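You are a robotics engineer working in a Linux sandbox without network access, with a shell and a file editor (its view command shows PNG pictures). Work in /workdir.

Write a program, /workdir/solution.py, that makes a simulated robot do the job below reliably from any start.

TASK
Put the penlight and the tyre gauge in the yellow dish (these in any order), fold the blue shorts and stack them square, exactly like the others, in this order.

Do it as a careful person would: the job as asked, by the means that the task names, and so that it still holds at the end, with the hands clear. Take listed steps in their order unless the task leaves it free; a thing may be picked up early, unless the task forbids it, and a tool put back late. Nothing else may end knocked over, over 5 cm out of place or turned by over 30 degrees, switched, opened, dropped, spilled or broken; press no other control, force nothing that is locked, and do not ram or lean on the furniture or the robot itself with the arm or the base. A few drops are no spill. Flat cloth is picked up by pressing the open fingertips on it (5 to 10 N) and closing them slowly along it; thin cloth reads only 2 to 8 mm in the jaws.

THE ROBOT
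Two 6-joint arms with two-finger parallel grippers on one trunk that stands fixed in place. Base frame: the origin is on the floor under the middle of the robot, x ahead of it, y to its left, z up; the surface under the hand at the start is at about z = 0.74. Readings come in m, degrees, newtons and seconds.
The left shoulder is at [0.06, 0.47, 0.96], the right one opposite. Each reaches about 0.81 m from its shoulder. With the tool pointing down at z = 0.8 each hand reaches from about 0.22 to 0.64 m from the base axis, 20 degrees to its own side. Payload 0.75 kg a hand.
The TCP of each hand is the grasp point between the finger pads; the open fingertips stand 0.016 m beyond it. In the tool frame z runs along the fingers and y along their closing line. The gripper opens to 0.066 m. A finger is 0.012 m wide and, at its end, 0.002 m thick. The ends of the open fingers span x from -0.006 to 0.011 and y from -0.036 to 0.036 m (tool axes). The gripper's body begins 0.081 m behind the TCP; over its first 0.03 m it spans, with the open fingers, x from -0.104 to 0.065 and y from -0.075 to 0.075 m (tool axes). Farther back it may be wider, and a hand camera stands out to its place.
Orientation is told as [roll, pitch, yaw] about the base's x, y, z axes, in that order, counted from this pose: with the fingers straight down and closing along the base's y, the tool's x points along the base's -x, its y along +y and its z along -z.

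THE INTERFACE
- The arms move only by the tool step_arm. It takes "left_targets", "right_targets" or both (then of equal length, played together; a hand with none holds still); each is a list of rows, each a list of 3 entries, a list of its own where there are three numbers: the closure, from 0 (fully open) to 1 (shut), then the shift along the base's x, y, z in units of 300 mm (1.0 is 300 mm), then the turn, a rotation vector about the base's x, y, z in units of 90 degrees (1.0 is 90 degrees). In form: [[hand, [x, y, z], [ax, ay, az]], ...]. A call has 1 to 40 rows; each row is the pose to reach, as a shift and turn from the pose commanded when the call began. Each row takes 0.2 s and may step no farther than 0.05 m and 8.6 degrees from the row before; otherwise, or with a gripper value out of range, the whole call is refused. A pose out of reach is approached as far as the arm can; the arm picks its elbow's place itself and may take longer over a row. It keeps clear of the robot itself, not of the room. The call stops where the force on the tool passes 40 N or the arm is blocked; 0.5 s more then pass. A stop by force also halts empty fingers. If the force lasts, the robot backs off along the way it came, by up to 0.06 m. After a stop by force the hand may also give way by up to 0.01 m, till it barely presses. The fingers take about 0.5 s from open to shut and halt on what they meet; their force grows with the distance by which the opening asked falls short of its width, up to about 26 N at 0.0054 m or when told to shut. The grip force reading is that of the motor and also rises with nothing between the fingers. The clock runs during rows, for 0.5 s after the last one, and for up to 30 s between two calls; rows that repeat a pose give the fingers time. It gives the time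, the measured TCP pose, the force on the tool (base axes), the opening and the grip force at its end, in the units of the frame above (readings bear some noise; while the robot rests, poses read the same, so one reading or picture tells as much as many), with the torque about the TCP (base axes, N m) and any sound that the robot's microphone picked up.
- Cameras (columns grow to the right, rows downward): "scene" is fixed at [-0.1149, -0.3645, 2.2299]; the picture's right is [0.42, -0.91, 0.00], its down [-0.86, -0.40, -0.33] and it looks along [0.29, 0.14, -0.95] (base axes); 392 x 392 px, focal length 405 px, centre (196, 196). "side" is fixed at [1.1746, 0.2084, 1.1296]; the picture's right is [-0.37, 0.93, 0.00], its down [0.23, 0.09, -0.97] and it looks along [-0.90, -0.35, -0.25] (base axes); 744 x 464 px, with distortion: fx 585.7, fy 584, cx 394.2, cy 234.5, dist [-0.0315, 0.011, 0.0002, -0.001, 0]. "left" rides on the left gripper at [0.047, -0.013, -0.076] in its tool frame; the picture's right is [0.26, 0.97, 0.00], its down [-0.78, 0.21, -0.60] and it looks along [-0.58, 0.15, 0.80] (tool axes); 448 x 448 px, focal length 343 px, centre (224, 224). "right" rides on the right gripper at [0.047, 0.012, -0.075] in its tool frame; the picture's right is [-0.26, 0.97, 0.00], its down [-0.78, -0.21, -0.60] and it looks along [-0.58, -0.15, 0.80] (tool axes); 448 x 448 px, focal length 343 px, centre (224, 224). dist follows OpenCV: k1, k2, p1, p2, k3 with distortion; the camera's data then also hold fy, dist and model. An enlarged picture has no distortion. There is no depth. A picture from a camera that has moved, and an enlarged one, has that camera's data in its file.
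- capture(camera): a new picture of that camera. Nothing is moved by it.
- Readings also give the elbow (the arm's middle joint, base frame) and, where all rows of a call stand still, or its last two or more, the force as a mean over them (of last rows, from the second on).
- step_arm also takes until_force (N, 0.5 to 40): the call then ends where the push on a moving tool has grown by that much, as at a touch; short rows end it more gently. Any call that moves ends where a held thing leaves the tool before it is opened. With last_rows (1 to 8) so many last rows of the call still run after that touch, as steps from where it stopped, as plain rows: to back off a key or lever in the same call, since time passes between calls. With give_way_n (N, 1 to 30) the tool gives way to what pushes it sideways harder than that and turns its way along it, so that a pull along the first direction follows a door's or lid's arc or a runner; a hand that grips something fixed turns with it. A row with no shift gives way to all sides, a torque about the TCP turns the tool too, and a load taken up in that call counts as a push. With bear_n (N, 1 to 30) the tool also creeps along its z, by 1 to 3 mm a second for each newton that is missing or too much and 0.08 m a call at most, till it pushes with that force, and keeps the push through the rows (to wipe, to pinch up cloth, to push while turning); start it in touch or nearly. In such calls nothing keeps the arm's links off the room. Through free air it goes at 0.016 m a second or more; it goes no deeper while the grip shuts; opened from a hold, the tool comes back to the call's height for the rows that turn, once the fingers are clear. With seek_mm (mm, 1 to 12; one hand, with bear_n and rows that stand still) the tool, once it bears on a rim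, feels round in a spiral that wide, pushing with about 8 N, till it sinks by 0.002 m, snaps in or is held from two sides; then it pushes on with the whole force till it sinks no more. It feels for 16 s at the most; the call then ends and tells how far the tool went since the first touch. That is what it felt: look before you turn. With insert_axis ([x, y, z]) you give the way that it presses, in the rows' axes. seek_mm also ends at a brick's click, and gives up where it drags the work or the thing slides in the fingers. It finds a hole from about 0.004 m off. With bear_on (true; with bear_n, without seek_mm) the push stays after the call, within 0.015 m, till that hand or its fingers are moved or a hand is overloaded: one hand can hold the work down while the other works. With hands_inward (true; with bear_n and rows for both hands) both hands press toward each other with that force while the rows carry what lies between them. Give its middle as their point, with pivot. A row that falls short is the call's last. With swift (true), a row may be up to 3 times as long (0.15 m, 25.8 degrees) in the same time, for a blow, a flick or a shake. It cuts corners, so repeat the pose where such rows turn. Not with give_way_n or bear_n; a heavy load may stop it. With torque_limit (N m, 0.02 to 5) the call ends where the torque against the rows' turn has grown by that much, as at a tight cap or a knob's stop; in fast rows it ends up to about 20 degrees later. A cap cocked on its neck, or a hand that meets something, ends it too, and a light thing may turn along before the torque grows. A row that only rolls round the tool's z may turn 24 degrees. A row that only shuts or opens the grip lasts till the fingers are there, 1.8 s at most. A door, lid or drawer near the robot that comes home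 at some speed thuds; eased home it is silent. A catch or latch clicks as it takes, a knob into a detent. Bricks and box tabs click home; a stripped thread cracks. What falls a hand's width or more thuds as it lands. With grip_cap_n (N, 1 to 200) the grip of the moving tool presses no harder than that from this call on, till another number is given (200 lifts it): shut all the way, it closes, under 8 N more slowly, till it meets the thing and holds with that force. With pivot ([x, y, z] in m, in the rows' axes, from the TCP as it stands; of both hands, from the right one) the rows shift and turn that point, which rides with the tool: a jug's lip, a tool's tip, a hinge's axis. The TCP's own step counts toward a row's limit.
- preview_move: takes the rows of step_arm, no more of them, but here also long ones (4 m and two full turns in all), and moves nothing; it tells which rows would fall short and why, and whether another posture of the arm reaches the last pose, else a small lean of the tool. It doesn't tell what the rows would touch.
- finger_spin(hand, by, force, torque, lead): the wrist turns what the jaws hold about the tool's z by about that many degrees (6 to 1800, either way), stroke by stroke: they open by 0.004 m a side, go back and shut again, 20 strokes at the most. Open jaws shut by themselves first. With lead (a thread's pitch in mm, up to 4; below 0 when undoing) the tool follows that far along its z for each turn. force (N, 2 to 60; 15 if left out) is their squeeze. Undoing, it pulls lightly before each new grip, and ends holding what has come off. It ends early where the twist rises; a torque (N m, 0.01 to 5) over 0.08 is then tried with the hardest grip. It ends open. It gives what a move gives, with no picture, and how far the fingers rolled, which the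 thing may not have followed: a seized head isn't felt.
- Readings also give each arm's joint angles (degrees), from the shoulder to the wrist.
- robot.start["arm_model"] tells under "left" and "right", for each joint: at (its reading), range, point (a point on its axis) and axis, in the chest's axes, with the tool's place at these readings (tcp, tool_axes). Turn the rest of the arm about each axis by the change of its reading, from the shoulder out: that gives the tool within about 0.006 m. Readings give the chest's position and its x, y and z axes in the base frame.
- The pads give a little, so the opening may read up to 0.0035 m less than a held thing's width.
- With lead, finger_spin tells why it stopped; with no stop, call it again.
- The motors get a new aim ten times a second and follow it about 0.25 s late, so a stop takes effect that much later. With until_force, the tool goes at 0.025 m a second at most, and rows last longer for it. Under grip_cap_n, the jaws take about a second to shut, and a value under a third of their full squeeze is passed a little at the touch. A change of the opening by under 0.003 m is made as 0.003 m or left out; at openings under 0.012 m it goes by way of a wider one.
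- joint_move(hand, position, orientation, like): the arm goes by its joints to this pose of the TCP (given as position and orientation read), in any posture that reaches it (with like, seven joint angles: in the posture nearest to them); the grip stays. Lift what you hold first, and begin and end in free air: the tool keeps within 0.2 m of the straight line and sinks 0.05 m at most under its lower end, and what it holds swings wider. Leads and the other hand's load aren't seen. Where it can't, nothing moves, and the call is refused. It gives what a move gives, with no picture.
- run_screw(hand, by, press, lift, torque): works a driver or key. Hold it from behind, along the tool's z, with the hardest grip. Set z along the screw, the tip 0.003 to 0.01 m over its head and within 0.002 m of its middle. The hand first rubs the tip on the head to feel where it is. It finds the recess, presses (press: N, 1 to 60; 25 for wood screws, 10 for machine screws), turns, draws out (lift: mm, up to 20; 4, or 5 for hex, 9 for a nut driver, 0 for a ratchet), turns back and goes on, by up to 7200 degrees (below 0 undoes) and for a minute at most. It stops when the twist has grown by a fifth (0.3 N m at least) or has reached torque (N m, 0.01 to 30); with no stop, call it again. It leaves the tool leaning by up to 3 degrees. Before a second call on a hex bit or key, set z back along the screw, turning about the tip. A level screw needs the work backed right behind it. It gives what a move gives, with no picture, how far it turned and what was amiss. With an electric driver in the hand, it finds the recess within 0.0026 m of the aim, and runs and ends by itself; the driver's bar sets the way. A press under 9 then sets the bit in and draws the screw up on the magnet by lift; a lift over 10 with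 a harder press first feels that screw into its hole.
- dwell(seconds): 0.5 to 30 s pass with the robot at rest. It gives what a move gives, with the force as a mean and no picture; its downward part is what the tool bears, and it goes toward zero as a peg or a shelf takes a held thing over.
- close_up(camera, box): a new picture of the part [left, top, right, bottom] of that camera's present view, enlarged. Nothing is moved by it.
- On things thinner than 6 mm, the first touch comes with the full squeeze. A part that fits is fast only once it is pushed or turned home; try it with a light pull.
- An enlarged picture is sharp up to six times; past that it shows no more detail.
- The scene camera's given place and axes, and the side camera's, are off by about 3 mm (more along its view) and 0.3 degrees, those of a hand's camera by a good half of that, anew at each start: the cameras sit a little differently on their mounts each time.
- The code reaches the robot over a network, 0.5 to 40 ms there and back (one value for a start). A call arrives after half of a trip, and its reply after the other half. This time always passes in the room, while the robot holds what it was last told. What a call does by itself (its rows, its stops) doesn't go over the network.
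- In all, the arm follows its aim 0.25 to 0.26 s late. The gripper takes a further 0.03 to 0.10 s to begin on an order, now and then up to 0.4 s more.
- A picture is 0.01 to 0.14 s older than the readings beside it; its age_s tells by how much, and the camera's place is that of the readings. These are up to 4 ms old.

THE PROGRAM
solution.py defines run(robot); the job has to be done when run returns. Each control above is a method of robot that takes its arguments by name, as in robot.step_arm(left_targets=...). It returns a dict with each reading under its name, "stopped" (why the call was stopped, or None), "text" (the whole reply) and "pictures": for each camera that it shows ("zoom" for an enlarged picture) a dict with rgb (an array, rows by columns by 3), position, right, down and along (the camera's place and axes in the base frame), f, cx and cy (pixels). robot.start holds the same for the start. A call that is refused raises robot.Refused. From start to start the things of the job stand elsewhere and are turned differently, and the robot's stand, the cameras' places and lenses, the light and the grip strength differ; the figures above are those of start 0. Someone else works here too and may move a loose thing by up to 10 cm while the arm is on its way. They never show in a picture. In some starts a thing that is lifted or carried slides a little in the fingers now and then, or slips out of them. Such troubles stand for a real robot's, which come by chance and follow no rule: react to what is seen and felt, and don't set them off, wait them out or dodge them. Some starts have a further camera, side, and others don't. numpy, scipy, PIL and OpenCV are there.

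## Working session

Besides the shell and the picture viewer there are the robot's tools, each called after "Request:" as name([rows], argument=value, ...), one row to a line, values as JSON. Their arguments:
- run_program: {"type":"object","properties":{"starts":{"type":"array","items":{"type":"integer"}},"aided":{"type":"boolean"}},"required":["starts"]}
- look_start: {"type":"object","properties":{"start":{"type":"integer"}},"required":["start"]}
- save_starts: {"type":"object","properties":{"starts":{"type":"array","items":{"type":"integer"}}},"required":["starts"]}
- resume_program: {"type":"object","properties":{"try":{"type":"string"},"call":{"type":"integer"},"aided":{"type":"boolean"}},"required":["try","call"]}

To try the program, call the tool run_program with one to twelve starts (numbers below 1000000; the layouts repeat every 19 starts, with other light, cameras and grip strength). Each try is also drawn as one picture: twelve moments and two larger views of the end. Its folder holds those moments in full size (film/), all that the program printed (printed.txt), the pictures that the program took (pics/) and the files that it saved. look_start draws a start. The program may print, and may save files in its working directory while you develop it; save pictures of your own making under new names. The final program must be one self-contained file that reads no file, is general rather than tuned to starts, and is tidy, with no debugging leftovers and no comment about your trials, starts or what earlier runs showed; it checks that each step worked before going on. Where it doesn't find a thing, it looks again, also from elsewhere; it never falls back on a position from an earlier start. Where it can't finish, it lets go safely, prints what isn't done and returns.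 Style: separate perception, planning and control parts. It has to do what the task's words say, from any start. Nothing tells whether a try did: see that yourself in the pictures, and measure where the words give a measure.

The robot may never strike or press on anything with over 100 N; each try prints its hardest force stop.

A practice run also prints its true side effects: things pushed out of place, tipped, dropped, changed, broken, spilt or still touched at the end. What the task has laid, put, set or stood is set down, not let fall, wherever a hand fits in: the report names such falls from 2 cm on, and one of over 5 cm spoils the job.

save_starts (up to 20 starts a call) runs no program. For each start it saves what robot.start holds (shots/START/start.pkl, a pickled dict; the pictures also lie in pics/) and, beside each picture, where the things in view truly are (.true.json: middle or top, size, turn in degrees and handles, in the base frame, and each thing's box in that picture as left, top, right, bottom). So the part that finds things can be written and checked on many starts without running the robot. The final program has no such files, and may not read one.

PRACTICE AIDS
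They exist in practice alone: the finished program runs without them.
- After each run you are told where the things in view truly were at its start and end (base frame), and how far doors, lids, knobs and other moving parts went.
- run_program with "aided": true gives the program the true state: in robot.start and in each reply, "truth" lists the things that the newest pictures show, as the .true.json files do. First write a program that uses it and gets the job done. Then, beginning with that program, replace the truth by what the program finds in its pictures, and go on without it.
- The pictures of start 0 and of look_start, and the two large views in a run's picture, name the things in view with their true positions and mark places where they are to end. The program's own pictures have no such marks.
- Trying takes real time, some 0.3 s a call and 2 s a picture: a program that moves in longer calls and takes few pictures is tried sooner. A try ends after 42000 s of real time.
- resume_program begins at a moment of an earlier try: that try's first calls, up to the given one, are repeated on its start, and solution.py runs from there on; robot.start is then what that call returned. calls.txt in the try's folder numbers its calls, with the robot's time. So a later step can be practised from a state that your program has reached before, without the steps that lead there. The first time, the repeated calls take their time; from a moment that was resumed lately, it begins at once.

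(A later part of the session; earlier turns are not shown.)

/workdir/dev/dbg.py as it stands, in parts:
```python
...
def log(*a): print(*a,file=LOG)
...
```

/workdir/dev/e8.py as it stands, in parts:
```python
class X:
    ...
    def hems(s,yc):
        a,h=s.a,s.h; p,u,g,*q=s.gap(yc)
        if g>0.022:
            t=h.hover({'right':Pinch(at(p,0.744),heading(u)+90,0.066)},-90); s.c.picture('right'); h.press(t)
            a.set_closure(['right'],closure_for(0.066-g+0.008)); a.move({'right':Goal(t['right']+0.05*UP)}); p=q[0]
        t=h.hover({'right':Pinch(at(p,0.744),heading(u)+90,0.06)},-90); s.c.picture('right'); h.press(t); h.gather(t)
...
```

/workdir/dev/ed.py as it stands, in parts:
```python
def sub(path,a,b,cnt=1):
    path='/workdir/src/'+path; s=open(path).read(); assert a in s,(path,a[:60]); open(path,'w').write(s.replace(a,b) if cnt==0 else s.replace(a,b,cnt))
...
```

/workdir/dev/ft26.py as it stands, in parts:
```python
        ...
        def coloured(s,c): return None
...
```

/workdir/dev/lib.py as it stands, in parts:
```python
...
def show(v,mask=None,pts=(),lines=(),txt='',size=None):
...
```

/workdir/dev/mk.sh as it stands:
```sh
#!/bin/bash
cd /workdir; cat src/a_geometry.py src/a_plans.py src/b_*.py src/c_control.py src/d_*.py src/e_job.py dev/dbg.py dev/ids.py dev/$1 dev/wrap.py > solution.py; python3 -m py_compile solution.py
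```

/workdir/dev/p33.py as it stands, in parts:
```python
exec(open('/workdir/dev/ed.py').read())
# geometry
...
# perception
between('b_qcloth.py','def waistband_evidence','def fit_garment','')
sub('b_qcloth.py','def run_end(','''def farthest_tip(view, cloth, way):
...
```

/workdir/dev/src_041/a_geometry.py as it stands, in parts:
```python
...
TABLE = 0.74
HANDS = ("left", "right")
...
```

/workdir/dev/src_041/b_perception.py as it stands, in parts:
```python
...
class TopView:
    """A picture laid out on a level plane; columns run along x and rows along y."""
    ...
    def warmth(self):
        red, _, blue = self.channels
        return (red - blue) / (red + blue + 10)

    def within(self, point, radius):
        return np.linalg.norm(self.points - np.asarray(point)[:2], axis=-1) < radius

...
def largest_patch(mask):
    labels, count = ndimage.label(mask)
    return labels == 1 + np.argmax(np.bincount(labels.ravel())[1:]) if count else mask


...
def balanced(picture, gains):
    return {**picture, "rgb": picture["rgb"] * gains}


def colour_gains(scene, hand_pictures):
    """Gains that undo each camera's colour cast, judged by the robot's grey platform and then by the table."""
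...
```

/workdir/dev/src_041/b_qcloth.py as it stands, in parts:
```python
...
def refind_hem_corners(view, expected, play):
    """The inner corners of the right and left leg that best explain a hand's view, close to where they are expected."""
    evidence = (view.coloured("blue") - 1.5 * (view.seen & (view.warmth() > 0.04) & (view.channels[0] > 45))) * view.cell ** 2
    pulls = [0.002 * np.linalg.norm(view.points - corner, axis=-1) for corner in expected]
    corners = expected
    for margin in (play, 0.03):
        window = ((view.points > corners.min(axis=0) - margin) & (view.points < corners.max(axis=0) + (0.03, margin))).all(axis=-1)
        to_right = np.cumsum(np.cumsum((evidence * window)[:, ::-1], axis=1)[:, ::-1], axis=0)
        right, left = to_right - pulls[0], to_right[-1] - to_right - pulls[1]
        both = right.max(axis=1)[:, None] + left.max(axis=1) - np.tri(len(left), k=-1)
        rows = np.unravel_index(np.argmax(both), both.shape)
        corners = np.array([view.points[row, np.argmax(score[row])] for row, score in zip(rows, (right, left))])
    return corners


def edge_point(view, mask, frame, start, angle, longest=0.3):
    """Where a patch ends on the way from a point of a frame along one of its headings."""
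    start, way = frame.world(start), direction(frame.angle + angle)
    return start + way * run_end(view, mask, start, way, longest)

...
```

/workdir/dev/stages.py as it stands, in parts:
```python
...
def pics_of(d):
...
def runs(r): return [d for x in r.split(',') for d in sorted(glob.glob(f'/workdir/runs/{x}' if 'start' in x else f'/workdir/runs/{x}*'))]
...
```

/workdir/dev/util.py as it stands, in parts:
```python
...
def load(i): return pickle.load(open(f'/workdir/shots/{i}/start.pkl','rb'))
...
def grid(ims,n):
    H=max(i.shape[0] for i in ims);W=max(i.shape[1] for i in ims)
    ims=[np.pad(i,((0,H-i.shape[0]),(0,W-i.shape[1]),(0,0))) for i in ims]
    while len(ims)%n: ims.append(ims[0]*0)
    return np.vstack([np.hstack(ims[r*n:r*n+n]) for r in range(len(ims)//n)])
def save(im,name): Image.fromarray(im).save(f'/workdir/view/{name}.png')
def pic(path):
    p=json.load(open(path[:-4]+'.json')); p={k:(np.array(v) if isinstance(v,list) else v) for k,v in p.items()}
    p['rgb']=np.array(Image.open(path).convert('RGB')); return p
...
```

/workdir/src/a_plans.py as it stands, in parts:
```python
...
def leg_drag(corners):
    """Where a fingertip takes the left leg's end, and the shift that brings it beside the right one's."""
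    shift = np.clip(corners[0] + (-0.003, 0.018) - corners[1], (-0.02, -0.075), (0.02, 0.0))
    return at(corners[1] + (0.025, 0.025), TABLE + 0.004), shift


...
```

View /workdir/view/a.png

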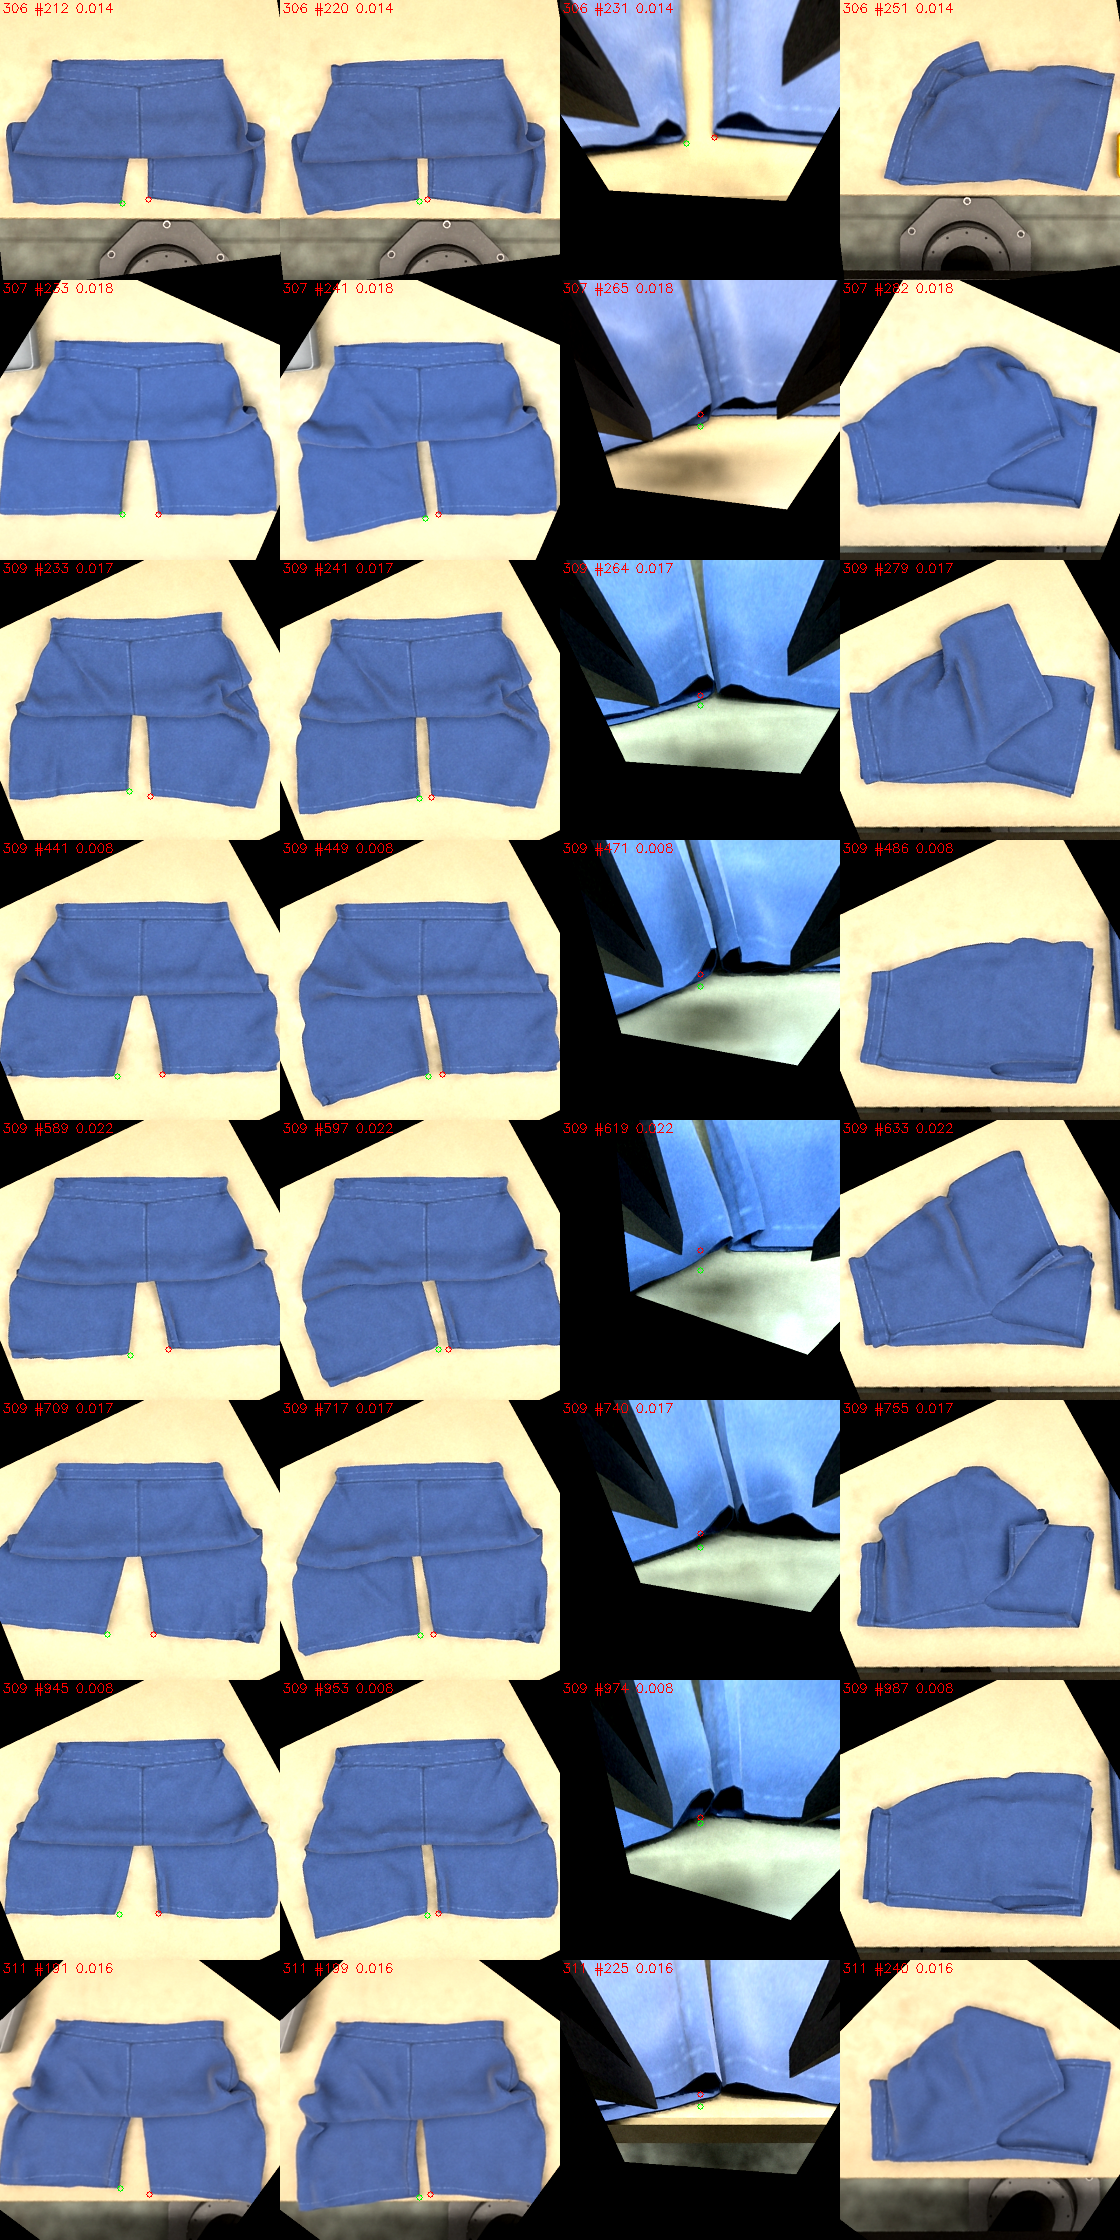

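```bash
cd /workdir && cat > dev/t_hm.py <<'EOF'
# collects every hem refind with what was expected
src=open('/workdir/dev/stages.py').read().split("if __name")[0]; exec(src)
import pickle
D=[]
for d in runs(sys.argv[1]):
    L=open(d+'/log.txt').read().split('\n'); P={q['n']:q for q in pics_of(d)}; cur=[]; first=list(P.values())[0]
    hp={h:pic(d+f'/pics/000_{h}.png') for h in HANDS}; g=colour_gains(pic(first['file']),hp)['right']
    for i,l in enumerate(L):
        if '= inner_hem_corners [' in l: scene=np.array(eval(l.split('corners')[1])); cur=[]; acts=''
        m=re.match(r'#\d+ \[[^\]]*\] (\S+)',l)
        if m and ('close_gap<' in m[1][:11] or 'put_back<' in m[1][:10] or m[1].startswith('pinch<take_hems')): acts+=' '+m[1][:5]+re.search(r' o([\d.]+)',l)[1]
        if m and '| r' in l: last=l
        if '= refind_hem' in l:
            n=int(re.match(r'#(\d+)',L[i-1])[1]); cur.append(dict(name=f'{d[-3:]}#{n}',file=P[n]['file'],got=np.array(eval(l.split('corners')[1])),acts=acts,gain=g)); acts=''
        if '= measure_strip' in l:
            mf=float(re.search(r', ([\d.]+)\)$',l)[1]); D.append(dict(scene=scene,views=cur,mf=mf))
            f=lambda c:f"({c[0,0]*1000:.0f},{c[1,0]*1000:.0f} y{c[:,1].mean()*1000:.0f} g{np.diff(c[:,1])[0]*1000:.0f})"
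            print(cur[0]['name'],mf,f(scene),*[v['acts']+' '+f(v['got']) for v in cur],acts)
pickle.dump(D,open('/tmp/hems.pkl','wb'))
EOF
python3 dev/t_hm.py '04[01]'
```

```text
248#233 0.02 (300,296 y69 g24)  (285,272 y77 g22)  close0.0504 close0.0499 close0.0528 (288,279 y78 g0)  pinch0.0092
248#351 0.008 (300,298 y60 g30)  (284,279 y66 g33)  close0.0405 close0.04 close0.04 (288,277 y72 g0)  pinch0.0033
252#232 0.004 (294,288 y58 g22)  (287,276 y72 g20)  pinch0.0035
252#491 0.006 (314,308 y47 g20)  (308,306 y60 g21)  pinch0.0037
255#233 0.007 (380,378 y42 g22)  (382,380 y18 g25)  close0.0472 close0.0498 close0.0498 (384,379 y22 g0)  pinch0.0033
255#438 0.006 (398,396 y26 g26)  (404,401 y3 g26)  close0.0472 close0.0467 close0.0467 (404,411 y-7 g0)  pinch0.0046
260#216 0.02 (376,372 y60 g22)  (369,368 y46 g19)  pinch0.0 put_b0.0499 put_b0.0502 (368,356 y48 g0)  pinch0.0035
260#342 0.007 (352,350 y48 g30)  (349,347 y35 g24)  close0.049 close0.0486 close0.0486 (353,348 y41 g0)  pinch0.0038
260#478 0.006 (358,356 y50 g26)  (355,350 y36 g26)  close0.0483 close0.0454 close0.0486 (360,354 y42 g0)  pinch0.0042
270#235 0.004 (298,298 y57 g20)  (296,299 y46 g20)  pinch0.0043
270#384 0.005 (312,312 y61 g32)  (311,315 y50 g36)  close0.0384 close0.0365 close0.0386 (314,310 y52 g0)  pinch0.0029 put_b0.0497 put_b0.0499 (312,319 y43 g0)  pinch0.0048
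274#233 0.009 (350,348 y94 g22)  (357,348 y80 g21)  pinch0.0045
274#392 0.01 (372,370 y79 g24)  (375,369 y66 g27)  close0.0475 close0.047 close0.047 (381,376 y68 g19)  pinch0.003 put_b0.0503 put_b0.0505 (376,382 y56 g0)  pinch0.0045
279#264 0.023 (364,360 y43 g28)  (355,352 y38 g25)  close0.0475 close0.0473 close0.0473 (356,350 y42 g0)  pinch0.0021 put_b0.0496 put_b0.0498 (360,346 y41 g0)  pinch0.0015 put_b0.0491 put_b0.0496 (347,326 y49 g0)  pinch0.0036
279#413 0.006 (386,382 y71 g32)  (376,372 y63 g34)  close0.0384 close0.0407 close0.0407 (377,378 y66 g15)  pinch0.0036
280#212 0.004 (306,298 y59 g20)  (303,305 y64 g19)  pinch0.0039
287#278 0.005 (352,350 y73 g24)  put_b0.045 put_b0.0454 (369,365 y88 g25)  close0.0482 close0.0478 close0.0477 close0.0477 (372,360 y94 g0)  pinch0.004
293#271 0.004 (342,340 y27 g24)  (350,347 y4 g27)  close0.0451 close0.048 close0.048 (350,344 y9 g0)  pinch0.0043
293#419 0.005 (388,384 y57 g24)  (399,393 y37 g23)  close0.0507 close0.0508 close0.0508 (398,392 y47 g0)  pinch0.0036
293#569 0.006 (402,390 y17 g24)  (410,397 y-4 g24)  close0.0503 close0.0498 close0.0498 (409,400 y-5 g7)  pinch0.0034
298#220 0.004 (362,362 y22 g22)  (355,360 y16 g20)  pinch0.0032
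234#238 0.003 (298,296 y62 g18)  (294,292 y60 g18)  pinch0.0035
304#215 0.003 (294,292 y85 g20)  (291,288 y72 g16)  pinch0.0031 put_b0.05 put_b0.0502 (283,292 y58 g0)  pinch0.0043
305#241 0.003 (302,300 y57 g20)  (295,294 y64 g21)  pinch0.0035
306#231 0.014 (374,370 y78 g18)  (377,372 y78 g20)  pinch0.008
306#361 0.004 (366,360 y51 g24)  (378,361 y48 g27)  close0.0471 close0.0471 close0.0467 (368,356 y47 g0)  pinch0.0046
307#253 0.018 (298,290 y61 g28)  (295,288 y60 g23)  close0.0508 close0.0511 close0.0511 (296,288 y56 g0)  pinch0.0036
307#379 0.005 (294,288 y53 g28)  (293,287 y53 g29)  close0.0454 close0.0446 close0.0446 (294,286 y55 g0)  pinch0.004
308#226 0.005 (306,308 y39 g20)  (300,308 y26 g19)  pinch0.0037
308#392 0.005 (304,302 y70 g22)  (305,304 y55 g26)  close0.0484 close0.0457 close0.0488 (306,302 y58 g0)  pinch0.0042
309#252 0.017 (292,290 y74 g26)  (296,285 y78 g23)  close0.0493 close0.0491 close0.0522 (297,290 y83 g0)  pinch0.0038
309#460 0.008 (298,294 y52 g30)  (301,297 y57 g30)  close0.0428 close0.0427 close0.0425 (303,294 y57 g0)  pinch0.0045
309#608 0.022 (310,308 y36 g22)  (310,315 y42 g23)  close0.0509 close0.0506 close0.0506 (312,298 y57 g0)  pinch0.0032
309#729 0.017 (298,296 y71 g28)  (298,298 y76 g29)  close0.0434 close0.0434 close0.0463 (300,290 y91 g0)  pinch0.0043
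309#964 0.008 (300,296 y58 g22)  (298,300 y64 g24)  close0.0493 close0.0497 close0.0497 (302,298 y70 g0)  pinch0.0043
310#223 0.006 (302,298 y52 g22)  (294,294 y56 g23)  close0.0514 close0.0488 close0.0517 (298,294 y60 g0)  pinch0.0034
311#214 0.016 (298,292 y75 g24)  (302,291 y77 g22)  close0.0506 close0.0504 close0.0501 (298,290 y81 g0)  pinch0.0035
311#363 0.005 (300,300 y70 g26)  (300,299 y70 g30)  close0.0437 close0.0435 close0.0435 (302,294 y70 g0)  pinch0.0044
312#230 0.004 (356,350 y62 g22)  (367,360 y46 g22)  close0.0505 close0.0502 close0.0502 (369,360 y50 g0)  pinch0.004
313#242 0.003 (298,292 y60 g22)  (303,295 y59 g24)  close0.0502 close0.0497 close0.0497 (301,292 y58 g0)  pinch0.0038
313#507 0.004 (298,294 y59 g24)  (299,302 y58 g21)  pinch0.0038
314#213 0.003 (298,294 y58 g18)  (292,291 y60 g20)  pinch0.0038
```

```bash
cd /workdir && cat > dev/t_hm2.py <<'EOF'
exec(open('/workdir/dev/lib.py').read())
import pickle
D=pickle.load(open('/tmp/hems.pkl','rb')); ims=[]; S=250
for e in D:
    for a,b in zip(e['views'],e['views'][1:]):
        if b is not e['views'][-1]: continue
        c=a['got'].mean(0); v=TopView(balanced(pic(b['file']),b['gain']),c+(0.01,0),0.0625,TABLE+0.005,0.0005)
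        im=show(v,size=S,pts=b['got'],lines=[a['got']],txt=f"{b['name']} {e['mf']}"); ims.append((e['mf'],im))
ims.sort(key=lambda e:-e[0]); save(grid([i for _,i in ims],6),'a')
EOF
python3 dev/t_hm2.py
```

```text
(no output)
```

View /workdir/view/a.png

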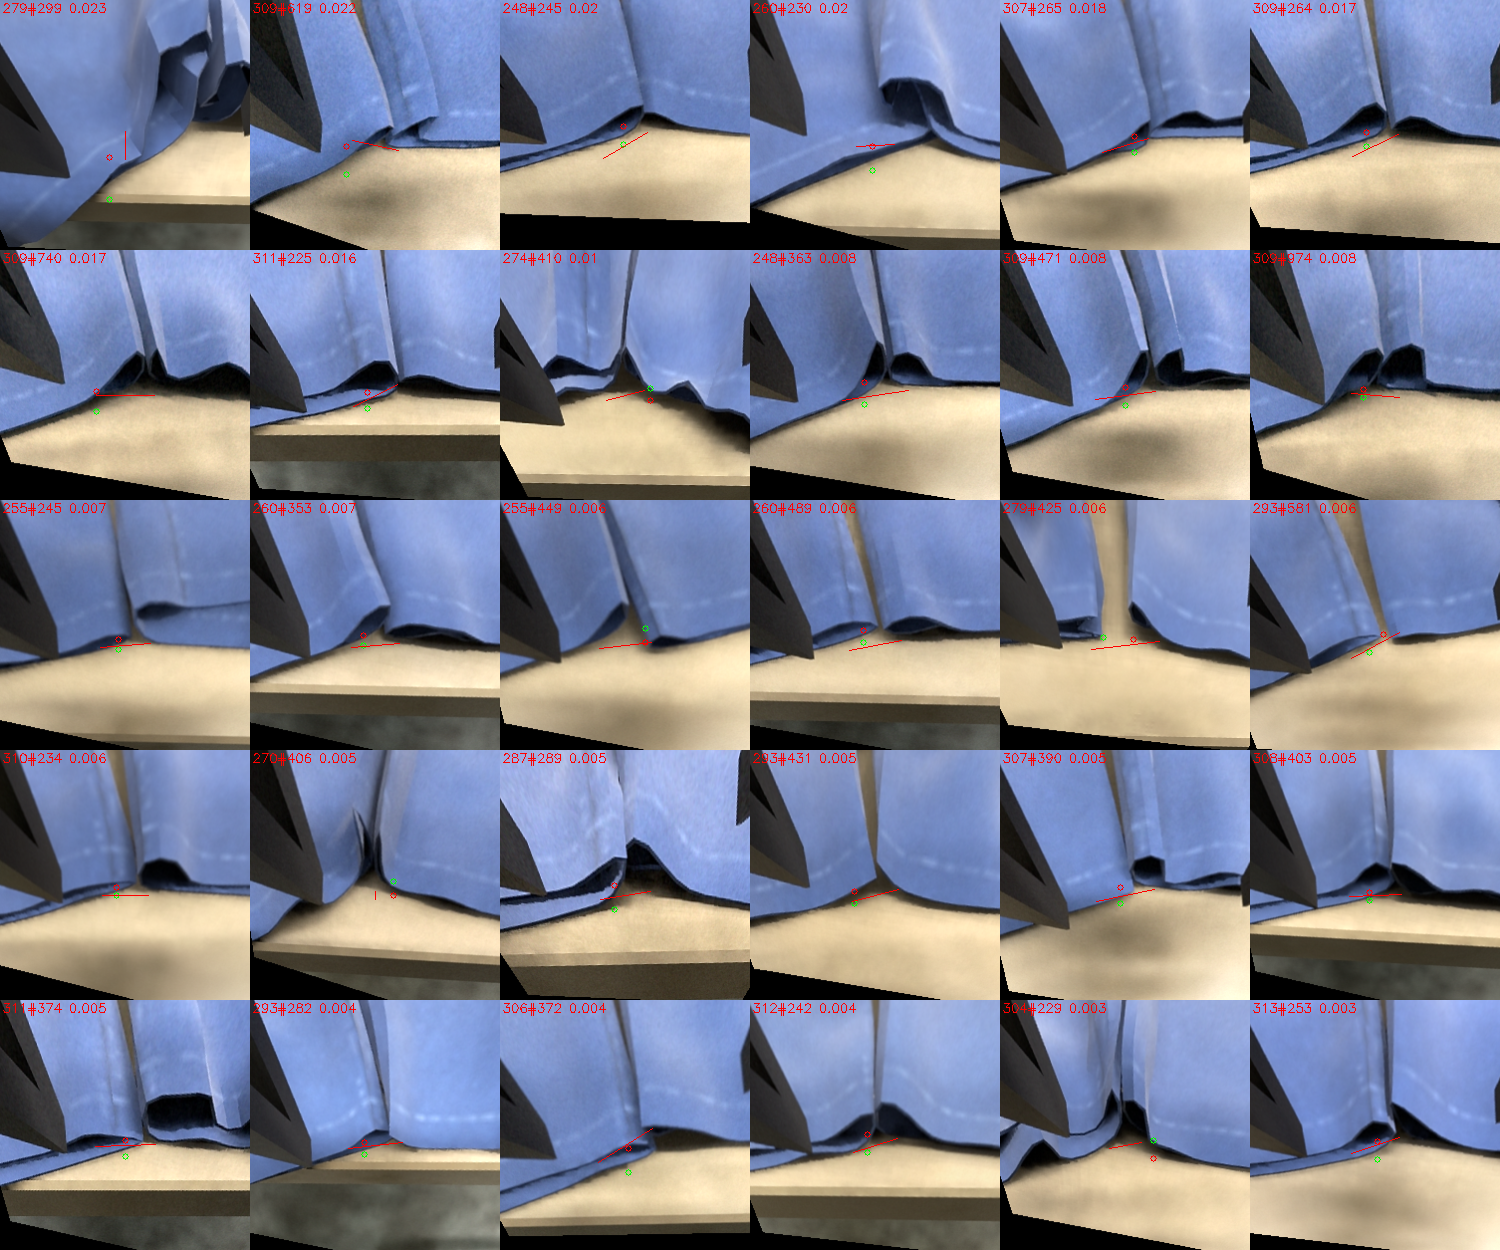

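```bash
cd /workdir && cat > /tmp/e4.py <<'EOF'
exec(open('/workdir/dev/ed.py').read())
sub('b_qcloth.py','''    evidence = (view.coloured("blue") - 1.5 * (view.seen & (view.warmth() > 0.04) & (view.channels[0] > 45))) * view.cell ** 2
''','''    bare = view.seen & (view.warmth() > 0.04) & (view.channels[0] > 45)
    evidence = (view.coloured("blue") - 1.5 * bare) * view.cell ** 2
''')
sub('b_qcloth.py','''for row, score in zip(rows, (right, left))])
    return corners
''','''for row, score in zip(rows, (right, left))])
    middle = corners.mean(axis=0)
    notch = view.points[largest_patch(bare & view.within(middle, 0.035))]
    if np.ptp(corners[:, 1]) < 0.004 and len(notch):
        # Legs that touch meet where the bare table reaches farthest in between them.
        corners[:, 1] = notch[np.argmax(notch[:, 0] - 0.15 * np.abs(notch[:, 1] - middle[1])), 1]
    return corners
''')
sub('a_plans.py','corners[0] + (-0.003, 0.018) - corners[1], (-0.02, -0.075)','corners[0] + (-0.003, 0.013) - corners[1], (-0.02, -0.08)')
EOF
python3 /tmp/e4.py; cat > dev/t_hm3.py <<'EOF'
exec(open('/workdir/dev/lib.py').read())
import pickle
D=pickle.load(open('/tmp/hems.pkl','rb')); ims=[]; S=250
for e in D:
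    for a,b in zip(e['views'],e['views'][1:]):
        if b is not e['views'][-1]: continue
        c=a['got'].mean(0); p=balanced(pic(b['file']),b['gain']); ex=a['got'].copy(); ex[:,1]=c[1]+np.array([-.004,.004])
        got=refind_hem_corners(TopView(p,c,0.12,TABLE+0.005,0.001),ex,0.035)
        v=TopView(p,c+(0.01,0),0.0625,TABLE+0.005,0.0005)
        im=show(v,size=S,pts=got,txt=f"{b['name']} {e['mf']}"); ims.append((e['mf'],im))
ims.sort(key=lambda e:-e[0]); save(grid([i for _,i in ims],6),'a')
EOF
python3 dev/t_hm3.py; grep -n "cross_fold (0.265" runs/041_start309/log.txt; dev/lg.sh 041_start309 987 1030 210
```

```text
1290:   = cross_fold (0.265, 0.000)
#987 close_up scene
 = measure_strip (F([.274 .251] -94.7), .008)
 = cross_fold (0.265, .000)
#988 hover<take_cross_fold | l [ .272 -.009 .815] e[-5 6 2] F[0 0 2] o.0655 g0 y-5 t13 | r [ .496 -.04 .826] e[ 3 -7 13] F[0 1 0] o.0661 g0 y-4 t21
#989 press<pinch | l [ .277 -.017 .762] e[-3 3 11] F[-1 3 9] o.0652 g0 y-5 t13 | r [ .492 -.035 .763] e[ 2 -7 16] F[-4 -5 7] o.0661 g0 y-4 t20
#990 _bear<press | l [ .278 -.02 .762] e[-1 0 20] F[-3 5 18] o.0653 g0 y-5 t13 | r [ .496 -.032 .763] e[ 6 -4 31] F[-5 -4 16] o.0661 g0 y-4 t22
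#991 _bear<press | r [ .497 -.031 .763] e[ 7 -3 34] F[-5 -5 18] o.0661 g0 y-4 t22
#992 _roll_level<press | l [ .279 -.017 .763] e[ 1 1 21] F[-3 7 17] o.065 g0 y-5 t14 | r [ .496 -.031 .763] e[ 6 -3 35] F[-5 -3 16] o.0661 g0 y-4 t22
#993 _roll_level<press | l [ .276 -.017 .762] e[ 0 -1 21] F[-2 5 17] o.0652 g0 y-5 t14 | r [ .494 -.035 .762] e[ 6 -6 34] F[-5 -4 16] o.0661 g0 y-4 t22
#994 _roll_level<press | l [ .278 -.017 .762] e[ 1 -2 20] F[-2 4 18] o.0655 g0 y-5 t14 | r [ .492 -.032 .762] e[ 6 -5 34] F[-6 -7 16] o.0657 g0 y-4 t22
#995 _bear<press | r [ .494 -.03 .762] e[ 8 -3 37] F[-7 -7 17] o.0659 g0 y-4 t22
#996 shut<pinch | l [ .281 -.018 .762] e[ 4 -3 20] F[-1 1 18] o.0077 g24 y-5 t14 | r [ .495 -.029 .762] e[ 9 -2 37] F[-1 0 17] o.011 g25 y-4 t23
#997 pinch<take_cross_fold | l [ .276 -.007 .801] e[ -5 12 -21] F[ 0 1 -3] o.0059 g29 y-5 t12 | r [ .489 -.043 .804] e[ -7 -14 -18] F[-1 0 -3] o.0038 g33 y-3 t20
#998 press<put_back | r [ .498 -.03 .802] e[ 0 -8 45] F[-1 0 1] o.0038 g33 y-4 t21
 joints right [51.0, 62.0, .0, 39.4, -19.6, 70.4, 60.0]
 >> right hand OOR: row 4 (row 4: the arm would meet the other arm; short by .012 m and .0 degrees)
#999 _bear<press | r [ .498 -.03 .801] e[ 0 0 15] F[-3 0 1] o.0038 g33 y-4 t21
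 joints right [51.0, 62.1, .0, 39.4, -19.6, 70.4, 60.0]
 >> right hand OOR: row 1 (row 1: the arm would meet the other arm; short by .015 m and .0 degrees)
#1000 put_back<pinch | r [ .497 -.031 .798] e[ 0 -2 -3] F[-6 -8 2] o.0661 g0 y-4 t21
#1001 put_back<pinch | r [ .492 -.038 .788] e[ 0 -5 -24] F[ 5 7 -1] o.0661 g0 y-4 t20
#1002 press<pinch | r [ .48 -.032 .779] e[-1 -5 33] F[ 6 7 -2] o.0661 g0 y-4 t20
 joints right [52.3, 62.6, .0, 42.6, -20.2, 70.0, 62.1]
 >> right hand OOR: row 2 (row 2: the arm would meet the other arm; short by .01 m and .0 degrees)
#1003 _bear<press | r [ .48 -.032 .779] e[-1 -5 -2] F[ 6 8 -2] o.0661 g0 y-4 t20
 joints right [52.3, 62.5, .0, 42.6, -20.2, 70.0, 62.1]
 >> right hand OOR: row 1 (row 1: the arm would meet the other arm; short by .015 m and .0 degrees)
#1004 shut<pinch | r [ .48 -.033 .778] e[-1 0 -1] F[4 4 0] o.0036 g30 y-3 t20
#1005 pinch<take_cross_fold | r [ .478 -.031 .832] e[-2 2 -7] F[ 0 -1 -3] o.0036 g30 y-4 t20
#1006 press<put_back | r [ .484 -.022 .808] e[ 1 10 51] F[-1 -1 2] o.0036 g30 y-4 t21
 joints right [52.6, 60.6, .0, 41.2, -19.9, 70.5, 61.9]
 >> right hand OOR: row 5 (row 5: the arm would meet the other arm; short by .006 m and .0 degrees)
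#1007 _bear<press | r [ .484 -.022 .806] e[ 1 10 46] F[-2 -2 1] o.0036 g30 y-4 t21
 joints right [52.6, 60.7, .0, 41.2, -19.9, 70.5, 61.9]
 >> right hand OOR: row 1 (row 1: the arm would meet the other arm; short by .015 m and .0 degrees)
#1008 put_back<pinch | r [ .483 -.024 .803] e[ 0 -2 -3] F[-6 -6 1] o.0661 g0 y-4 t21
#1009 put_back<pinch | r [ .476 -.036 .785] e[ -5 -5 -27] F[ 6 7 -2] o.0661 g0 y-3 t20
#1010 press<pinch | r [ .476 -.035 .786] e[-2 -8 40] F[ 0 -1 0] o.0661 g0 y-4 t20
 joints right [52.5, 59.9, .0, 46.7, -20.4, 68.2, 62.8]
 >> right hand OOR: row 2 (row 2: the arm would meet the other arm; short by .008 m and .0 degrees)
#1011 _bear<press | r [ .476 -.035 .786] e[-2 -8 5] F[ 0 -1 -1] o.0661 g0 y-4 t20
 joints right [52.5, 59.9, .0, 46.7, -20.4, 68.2, 62.8]
 >> right hand OOR: row 1 (row 1: the arm would meet the other arm; short by .014 m and .0 degrees)
#1012 shut<pinch | r [ .476 -.033 .785] e[ 0 2 -1] F[ 4 6 -1] o.0038 g34 y-4 t20
#1013 pinch<take_cross_fold | r [ .475 -.034 .829] e[ -1 -1 -16] F[-1 0 -3] o.0038 g33 y-4 t20
#1014 press<put_back | r [ .477 -.024 .807] e[ 2 6 50] F[1 2 0] o.0038 g33 y-4 t21
 joints right [53.0, 58.7, .0, 44.9, -20.2, 68.9, 62.7]
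 >> right hand OOR: row 5 (row 5: the arm would meet the other arm; short by .015 m and .0 degrees)
#1015 _bear<press | r [ .477 -.024 .807] e[ 0 0 15] F[2 2 1] o.0038 g34 y-4 t21
 joints right [53.0, 58.7, .0, 45.0, -20.2, 68.8, 62.7]
 >> right hand OOR: row 1 (row 1: the arm would meet the other arm; short by .016 m and .0 degrees)
#1016 put_back<pinch | r [ .477 -.025 .802] e[ 0 -1 -5] F[3 3 1] o.0659 g0 y-4 t21
#1017 put_back<pinch | r [ .469 -.035 .785] e[ -5 -5 -27] F[ 5 8 -1] o.0659 g0 y-3 t20
#1018 press<pinch | r [ .472 -.033 .791] e[-3 -6 46] F[-4 -5 -1] o.0659 g0 y-3 t20
 joints right [53.0, 58.4, .0, 48.6, -20.7, 67.2, 63.4]
 >> right hand OOR: row 2 (row 2: the arm would meet the other arm; short by .009 m and .0 degrees)
#1019 _bear<press | r [ .472 -.032 .791] e[-3 -5 11] F[-1 -1 -1] o.0659 g0 y-3 t20
 joints right [53.0, 58.4, .0, 48.5, -20.7, 67.1, 63.4]
 >> right hand OOR: row 1 (row 1: the arm would meet the other arm; short by .013 m and .0 degrees)
#1020 shut<pinch | r [ .473 -.03 .796] e[1 2 4] F[-3 -4 -1] o.0036 g33 y-4 t20
#1021 pinch<take_cross_fold | r [ .472 -.031 .834] e[ -1 -1 -22] F[-1 0 -2] o.0036 g33 y-3 t20
SETBACK the cross fold is not caught
STAGE down
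#1022 hand_over<gather | l [.345 .067 1.309] e[ -5 -23 -31] F[ -6 -10 -14] o.0059 g29 y-54 t76 | r [ .353 -.071 1.229] e[ 3 9 17] F[1 9 4] o.0038 g33 y51 t26
#1023 hand_over<gather | r [ .356 -.073 1.221] e[7 7 9] F[1 2 2] o.0446 g0 y53 t25
#1024 park<hand_over | r [ .117 -.725 1.011] e[ 7 5 11] F[ 1 -4 2] o.0446 g0 y-46 t2
#1025 raise_clear<put_down | l [.358 .078 1.318] e[ 1 -1 -3] F[-2 4 -8] o.0058 g28 y-53 t55
#1026 raise_clear<put_down | l [.502 .252 1.386] e[ 2 2 -4] F[-4 2 -8] o.0058 g28 y-27 t69
#1027 put_down<fold_and_stack | l [.495 .123 .801] e[-5 3 11] F[-5 3 8] o.0058 g28 y-39 t1
#1028 release<put_down | l [.495 .124 .796] e[-5 4 6] F[-5 4 4] o.0446 g0 y-39 t1
#1029 withdraw<release | l [.491 .127 .849] e[ -9 7 -21] F[-2 1 -2] o.0446 g0 y-38 t2
SETBACK the cross fold is not caught
#1030 park<clear_hands | l [.105 .733 1.004] e[-5 3 4] F[1 3 0] o.0446 g0 y45 t1
STAGE push
```

View /workdir/view/a.png

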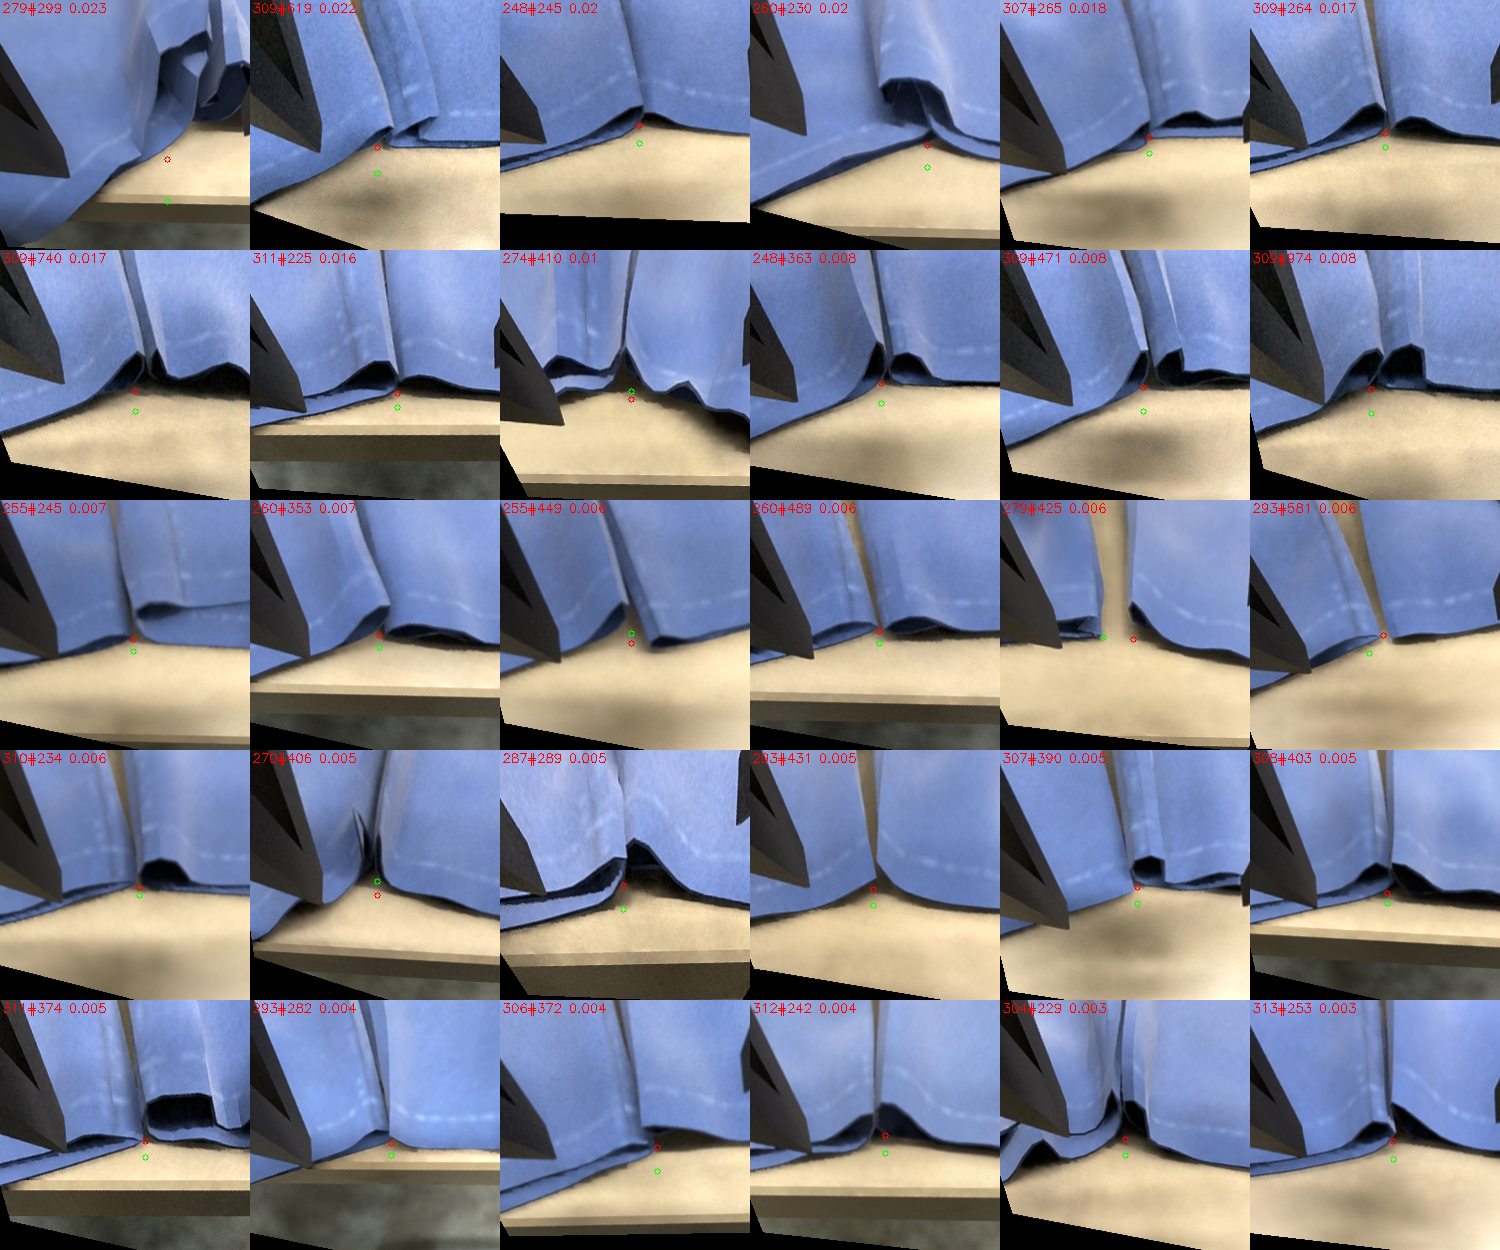

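```bash
cd /workdir && for d in runs/03[89]* runs/04[01]*; do awk -v n=${d##*/} '/= cross_fold/{s=n; oor=0} /\] pinch<take_cross_fold/{o=""; t=$0; while(match(t,/ o[0-9.]+/)){o=o substr(t,RSTART+2,RLENGTH-2) "/"; t=substr(t,RSTART+RLENGTH)}; s=s " " o} /would meet the other/{oor++} /STAGE packed|cross fold is not caught/{if(s!="") print s, (oor?"OOR" oor:""), $2; s=""}' $d/log.txt; done | awk 'NF>3'; echo; grep -B1 -h "force\b.*N\|stopped" runs/041_start30[67]/log.txt | cut -c1-220 | head -20
```

```text
038_start249 0.0016/0.0068/ 0.005/  packed
039_start280 0.0036/0.0076/ 0.0072/  packed
039_start281 0.0074/0.0107/ 0.0037/ 0.0033/ 0.0037/ OOR10 the
040_start255 0.0064/0.0104/ 0.0081/  packed
040_start260 0.0061/0.0038/ 0.0058/  packed
041_start309 0.0059/0.0038/ 0.0036/ 0.0038/ 0.0036/ OOR12 the

    joints right [32.9, 62.9, 0.0, 51.8, -29.3, 34.3, 50.2]
    >> stopped in row 1 (right hand): the force on the tool passed its limit at 40 N (the readings are from after the stop); the commande
--
    joints left [42.3, 14.9, 0.0, 137.0, 7.1, 45.4, -3.2]
    >> stopped in row 5 (left hand): the force on the tool passed its limit at 50 N (the readings are from after the stop); the commanded
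```

```bash
cd /workdir && grep -B5 -A3 "passed its limit" runs/041_start30[67]/log.txt | cut -d- -f2- | cut -c1-230; python3 - <<'EOF'
import re,glob,collections,numpy as np
M=collections.defaultdict(list)
for d in sorted(glob.glob('/workdir/runs/04[01]*')):
    for l in open(d+'/log.txt'):
        m=re.match(r'#(\d+) \[[^\]]*\] (\S+)',l)
        if m:
            for f in re.findall(r'F\[([^\]]*)\]',l): M[m[2]].append((round(float(np.linalg.norm([float(x) for x in f.split()]))),d[-3:]+'#'+m[1]))
for k,v in sorted(M.items(),key=lambda e:-max(e[1])[0])[:12]: print(k,len(v),sorted(v)[::-1][:4])
EOF
```

```text
#193 [242.6 rt1014] _roll_level<press | l [0.636 0.195 0.759] e[-1 -1 11] F[-12   4  17] o0.0395 g2 y2 t25 | r [ 0.655 -0.15   0.759] e[-2  1 21] F[-17  -8  20] o0.0399 g2 y2 t37
#194 [244.8 rt1034] _roll_level<press | l [0.64  0.198 0.759] e[ 1  1 11] F[-12   5  14] o0.0391 g1 y2 t25 | r [ 0.655 -0.149  0.759] e[-2  0 21] F[-14  -7  19] o0.0395 g1 y2 t37
#195 [245.5 rt1042] shut<pinch | l [0.642 0.195 0.76 ] e[ 2 -3 12] F[1 0 5] o0.0034 g26 y2 t26 | r [ 0.657 -0.15   0.76 ] e[ 0  0 21] F[-1  0  2] o0.0293 g0 y3 t38
    joints left [30.0, 62.1, 0.0, 48.8, -19.9, 50.0, 41.7]
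    joints right [32.9, 62.9, 0.0, 51.8, -29.3, 34.3, 50.2]
runs/041_start306/log.txt:    >> stopped in row 1 (right hand): the force on the tool passed its limit at 40 N (the readings are from after the stop); the commande
#196 [246.5 rt1052] shut<pinch | l [0.642 0.194 0.76 ] e[0 0 0] F[ 2 -2  2] o0.0034 g26 y2 t26 | r [ 0.657 -0.148  0.761] e[0 1 1] F[2 2 3] o0.003 g27 y3 t38
#197 [247.4 rt1063] pinch<take_waist_ends | l [0.637 0.196 0.766] e[ -5   2 -19] F[ 6 -4 -4] o0.0034 g27 y1 t24 | r [ 0.653 -0.148  0.767] e[ -4   0 -19] F[ 6  5 -2] o0.0027 g27 y3 t37
#198 [250.8 rt1094] take_waist_ends<take_waistband | l [0.471 0.143 1.301] e[11 -7  1] F[-1  1 -3] o0.0034 g27 y-20 t49 | r [ 0.468 -0.147  1.31 ] e[ 8  3 10] F[-3 -2 -4] o0.0027 g27 y19 t50
-
   = find_thing tyre gauge Box(F([0.383 0.044] -26.6) 0.068x0.030)
#24 [22.9 rt18] approach<push | l [0.21  0.319 0.85 ] e[1 0 9] F[0 0 3] o0.0079 g0 y-40 t19
#25 [23.7 rt19] lower<push | l [0.21  0.319 0.821] e[ 2 -1  9] F[ 1 -1  2] o0.0079 g0 y-40 t19
#26 [25.9 rt20] lower<push | l [0.209 0.311 0.78 ] e[ 2 -9 23] F[ 1 -2  5] o0.0079 g0 y-40 t18
    joints left [42.3, 14.9, 0.0, 137.0, 7.1, 45.4, -3.2]
runs/041_start307/log.txt:    >> stopped in row 5 (left hand): the force on the tool passed its limit at 50 N (the readings are from after the stop); the commanded
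#27 [27.5 rt22] lower<push | l [0.212 0.314 0.779] e[ 3 -3  5] F[ 1 -1  0] o0.0065 g0 y-40 t17
#28 [28.2 rt22] lower<push | l [0.211 0.317 0.775] e[ 5 -5  7] F[ 2 -3  2] o0.0065 g0 y-40 t17
#29 [28.9 rt23] lower<push | l [0.209 0.32  0.768] e[ 4 -4  6] F[ 1 -1  2] o0.0065 g0 y-40 t17
push<put_in_dish 14 [(39, '234#17'), (38, '234#17'), (27, '234#16'), (26, '234#16')]
drag<slide_pile 136 [(32, '312#286'), (28, '255#508'), (27, '312#285'), (24, '255#507')]
press<pinch 460 [(32, '287#374'), (30, '270#306'), (29, '287#233'), (24, '274#596')]
_roll_level<press 899 [(29, '306#192'), (29, '287#236'), (28, '309#297'), (28, '279#418')]
shut<pinch 540 [(25, '252#326'), (21, '314#302'), (21, '304#258'), (20, '313#339')]
lower<pick_up 597 [(23, '248#77'), (19, '280#17'), (18, '313#16'), (18, '260#83')]
_bear<press 640 [(22, '308#427'), (22, '308#251'), (22, '287#515'), (22, '252#255')]
shut<pick_up 106 [(19, '234#30'), (18, '252#69'), (16, '309#82'), (14, '298#69')]
stretch<stretch 1914 [(19, '298#252'), (19, '293#310'), (18, '314#242'), (18, '313#583')]
lower<push 240 [(18, '308#499'), (17, '234#13'), (15, '234#13'), (14, '308#501')]
hand_over<gather 6 [(18, '309#1022'), (11, '313#366'), (10, '309#1022'), (6, '313#367')]
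close_gap<take_hems 88 [(17, '309#736'), (16, '307#386'), (15, '255#241'), (14, '309#467')]
```

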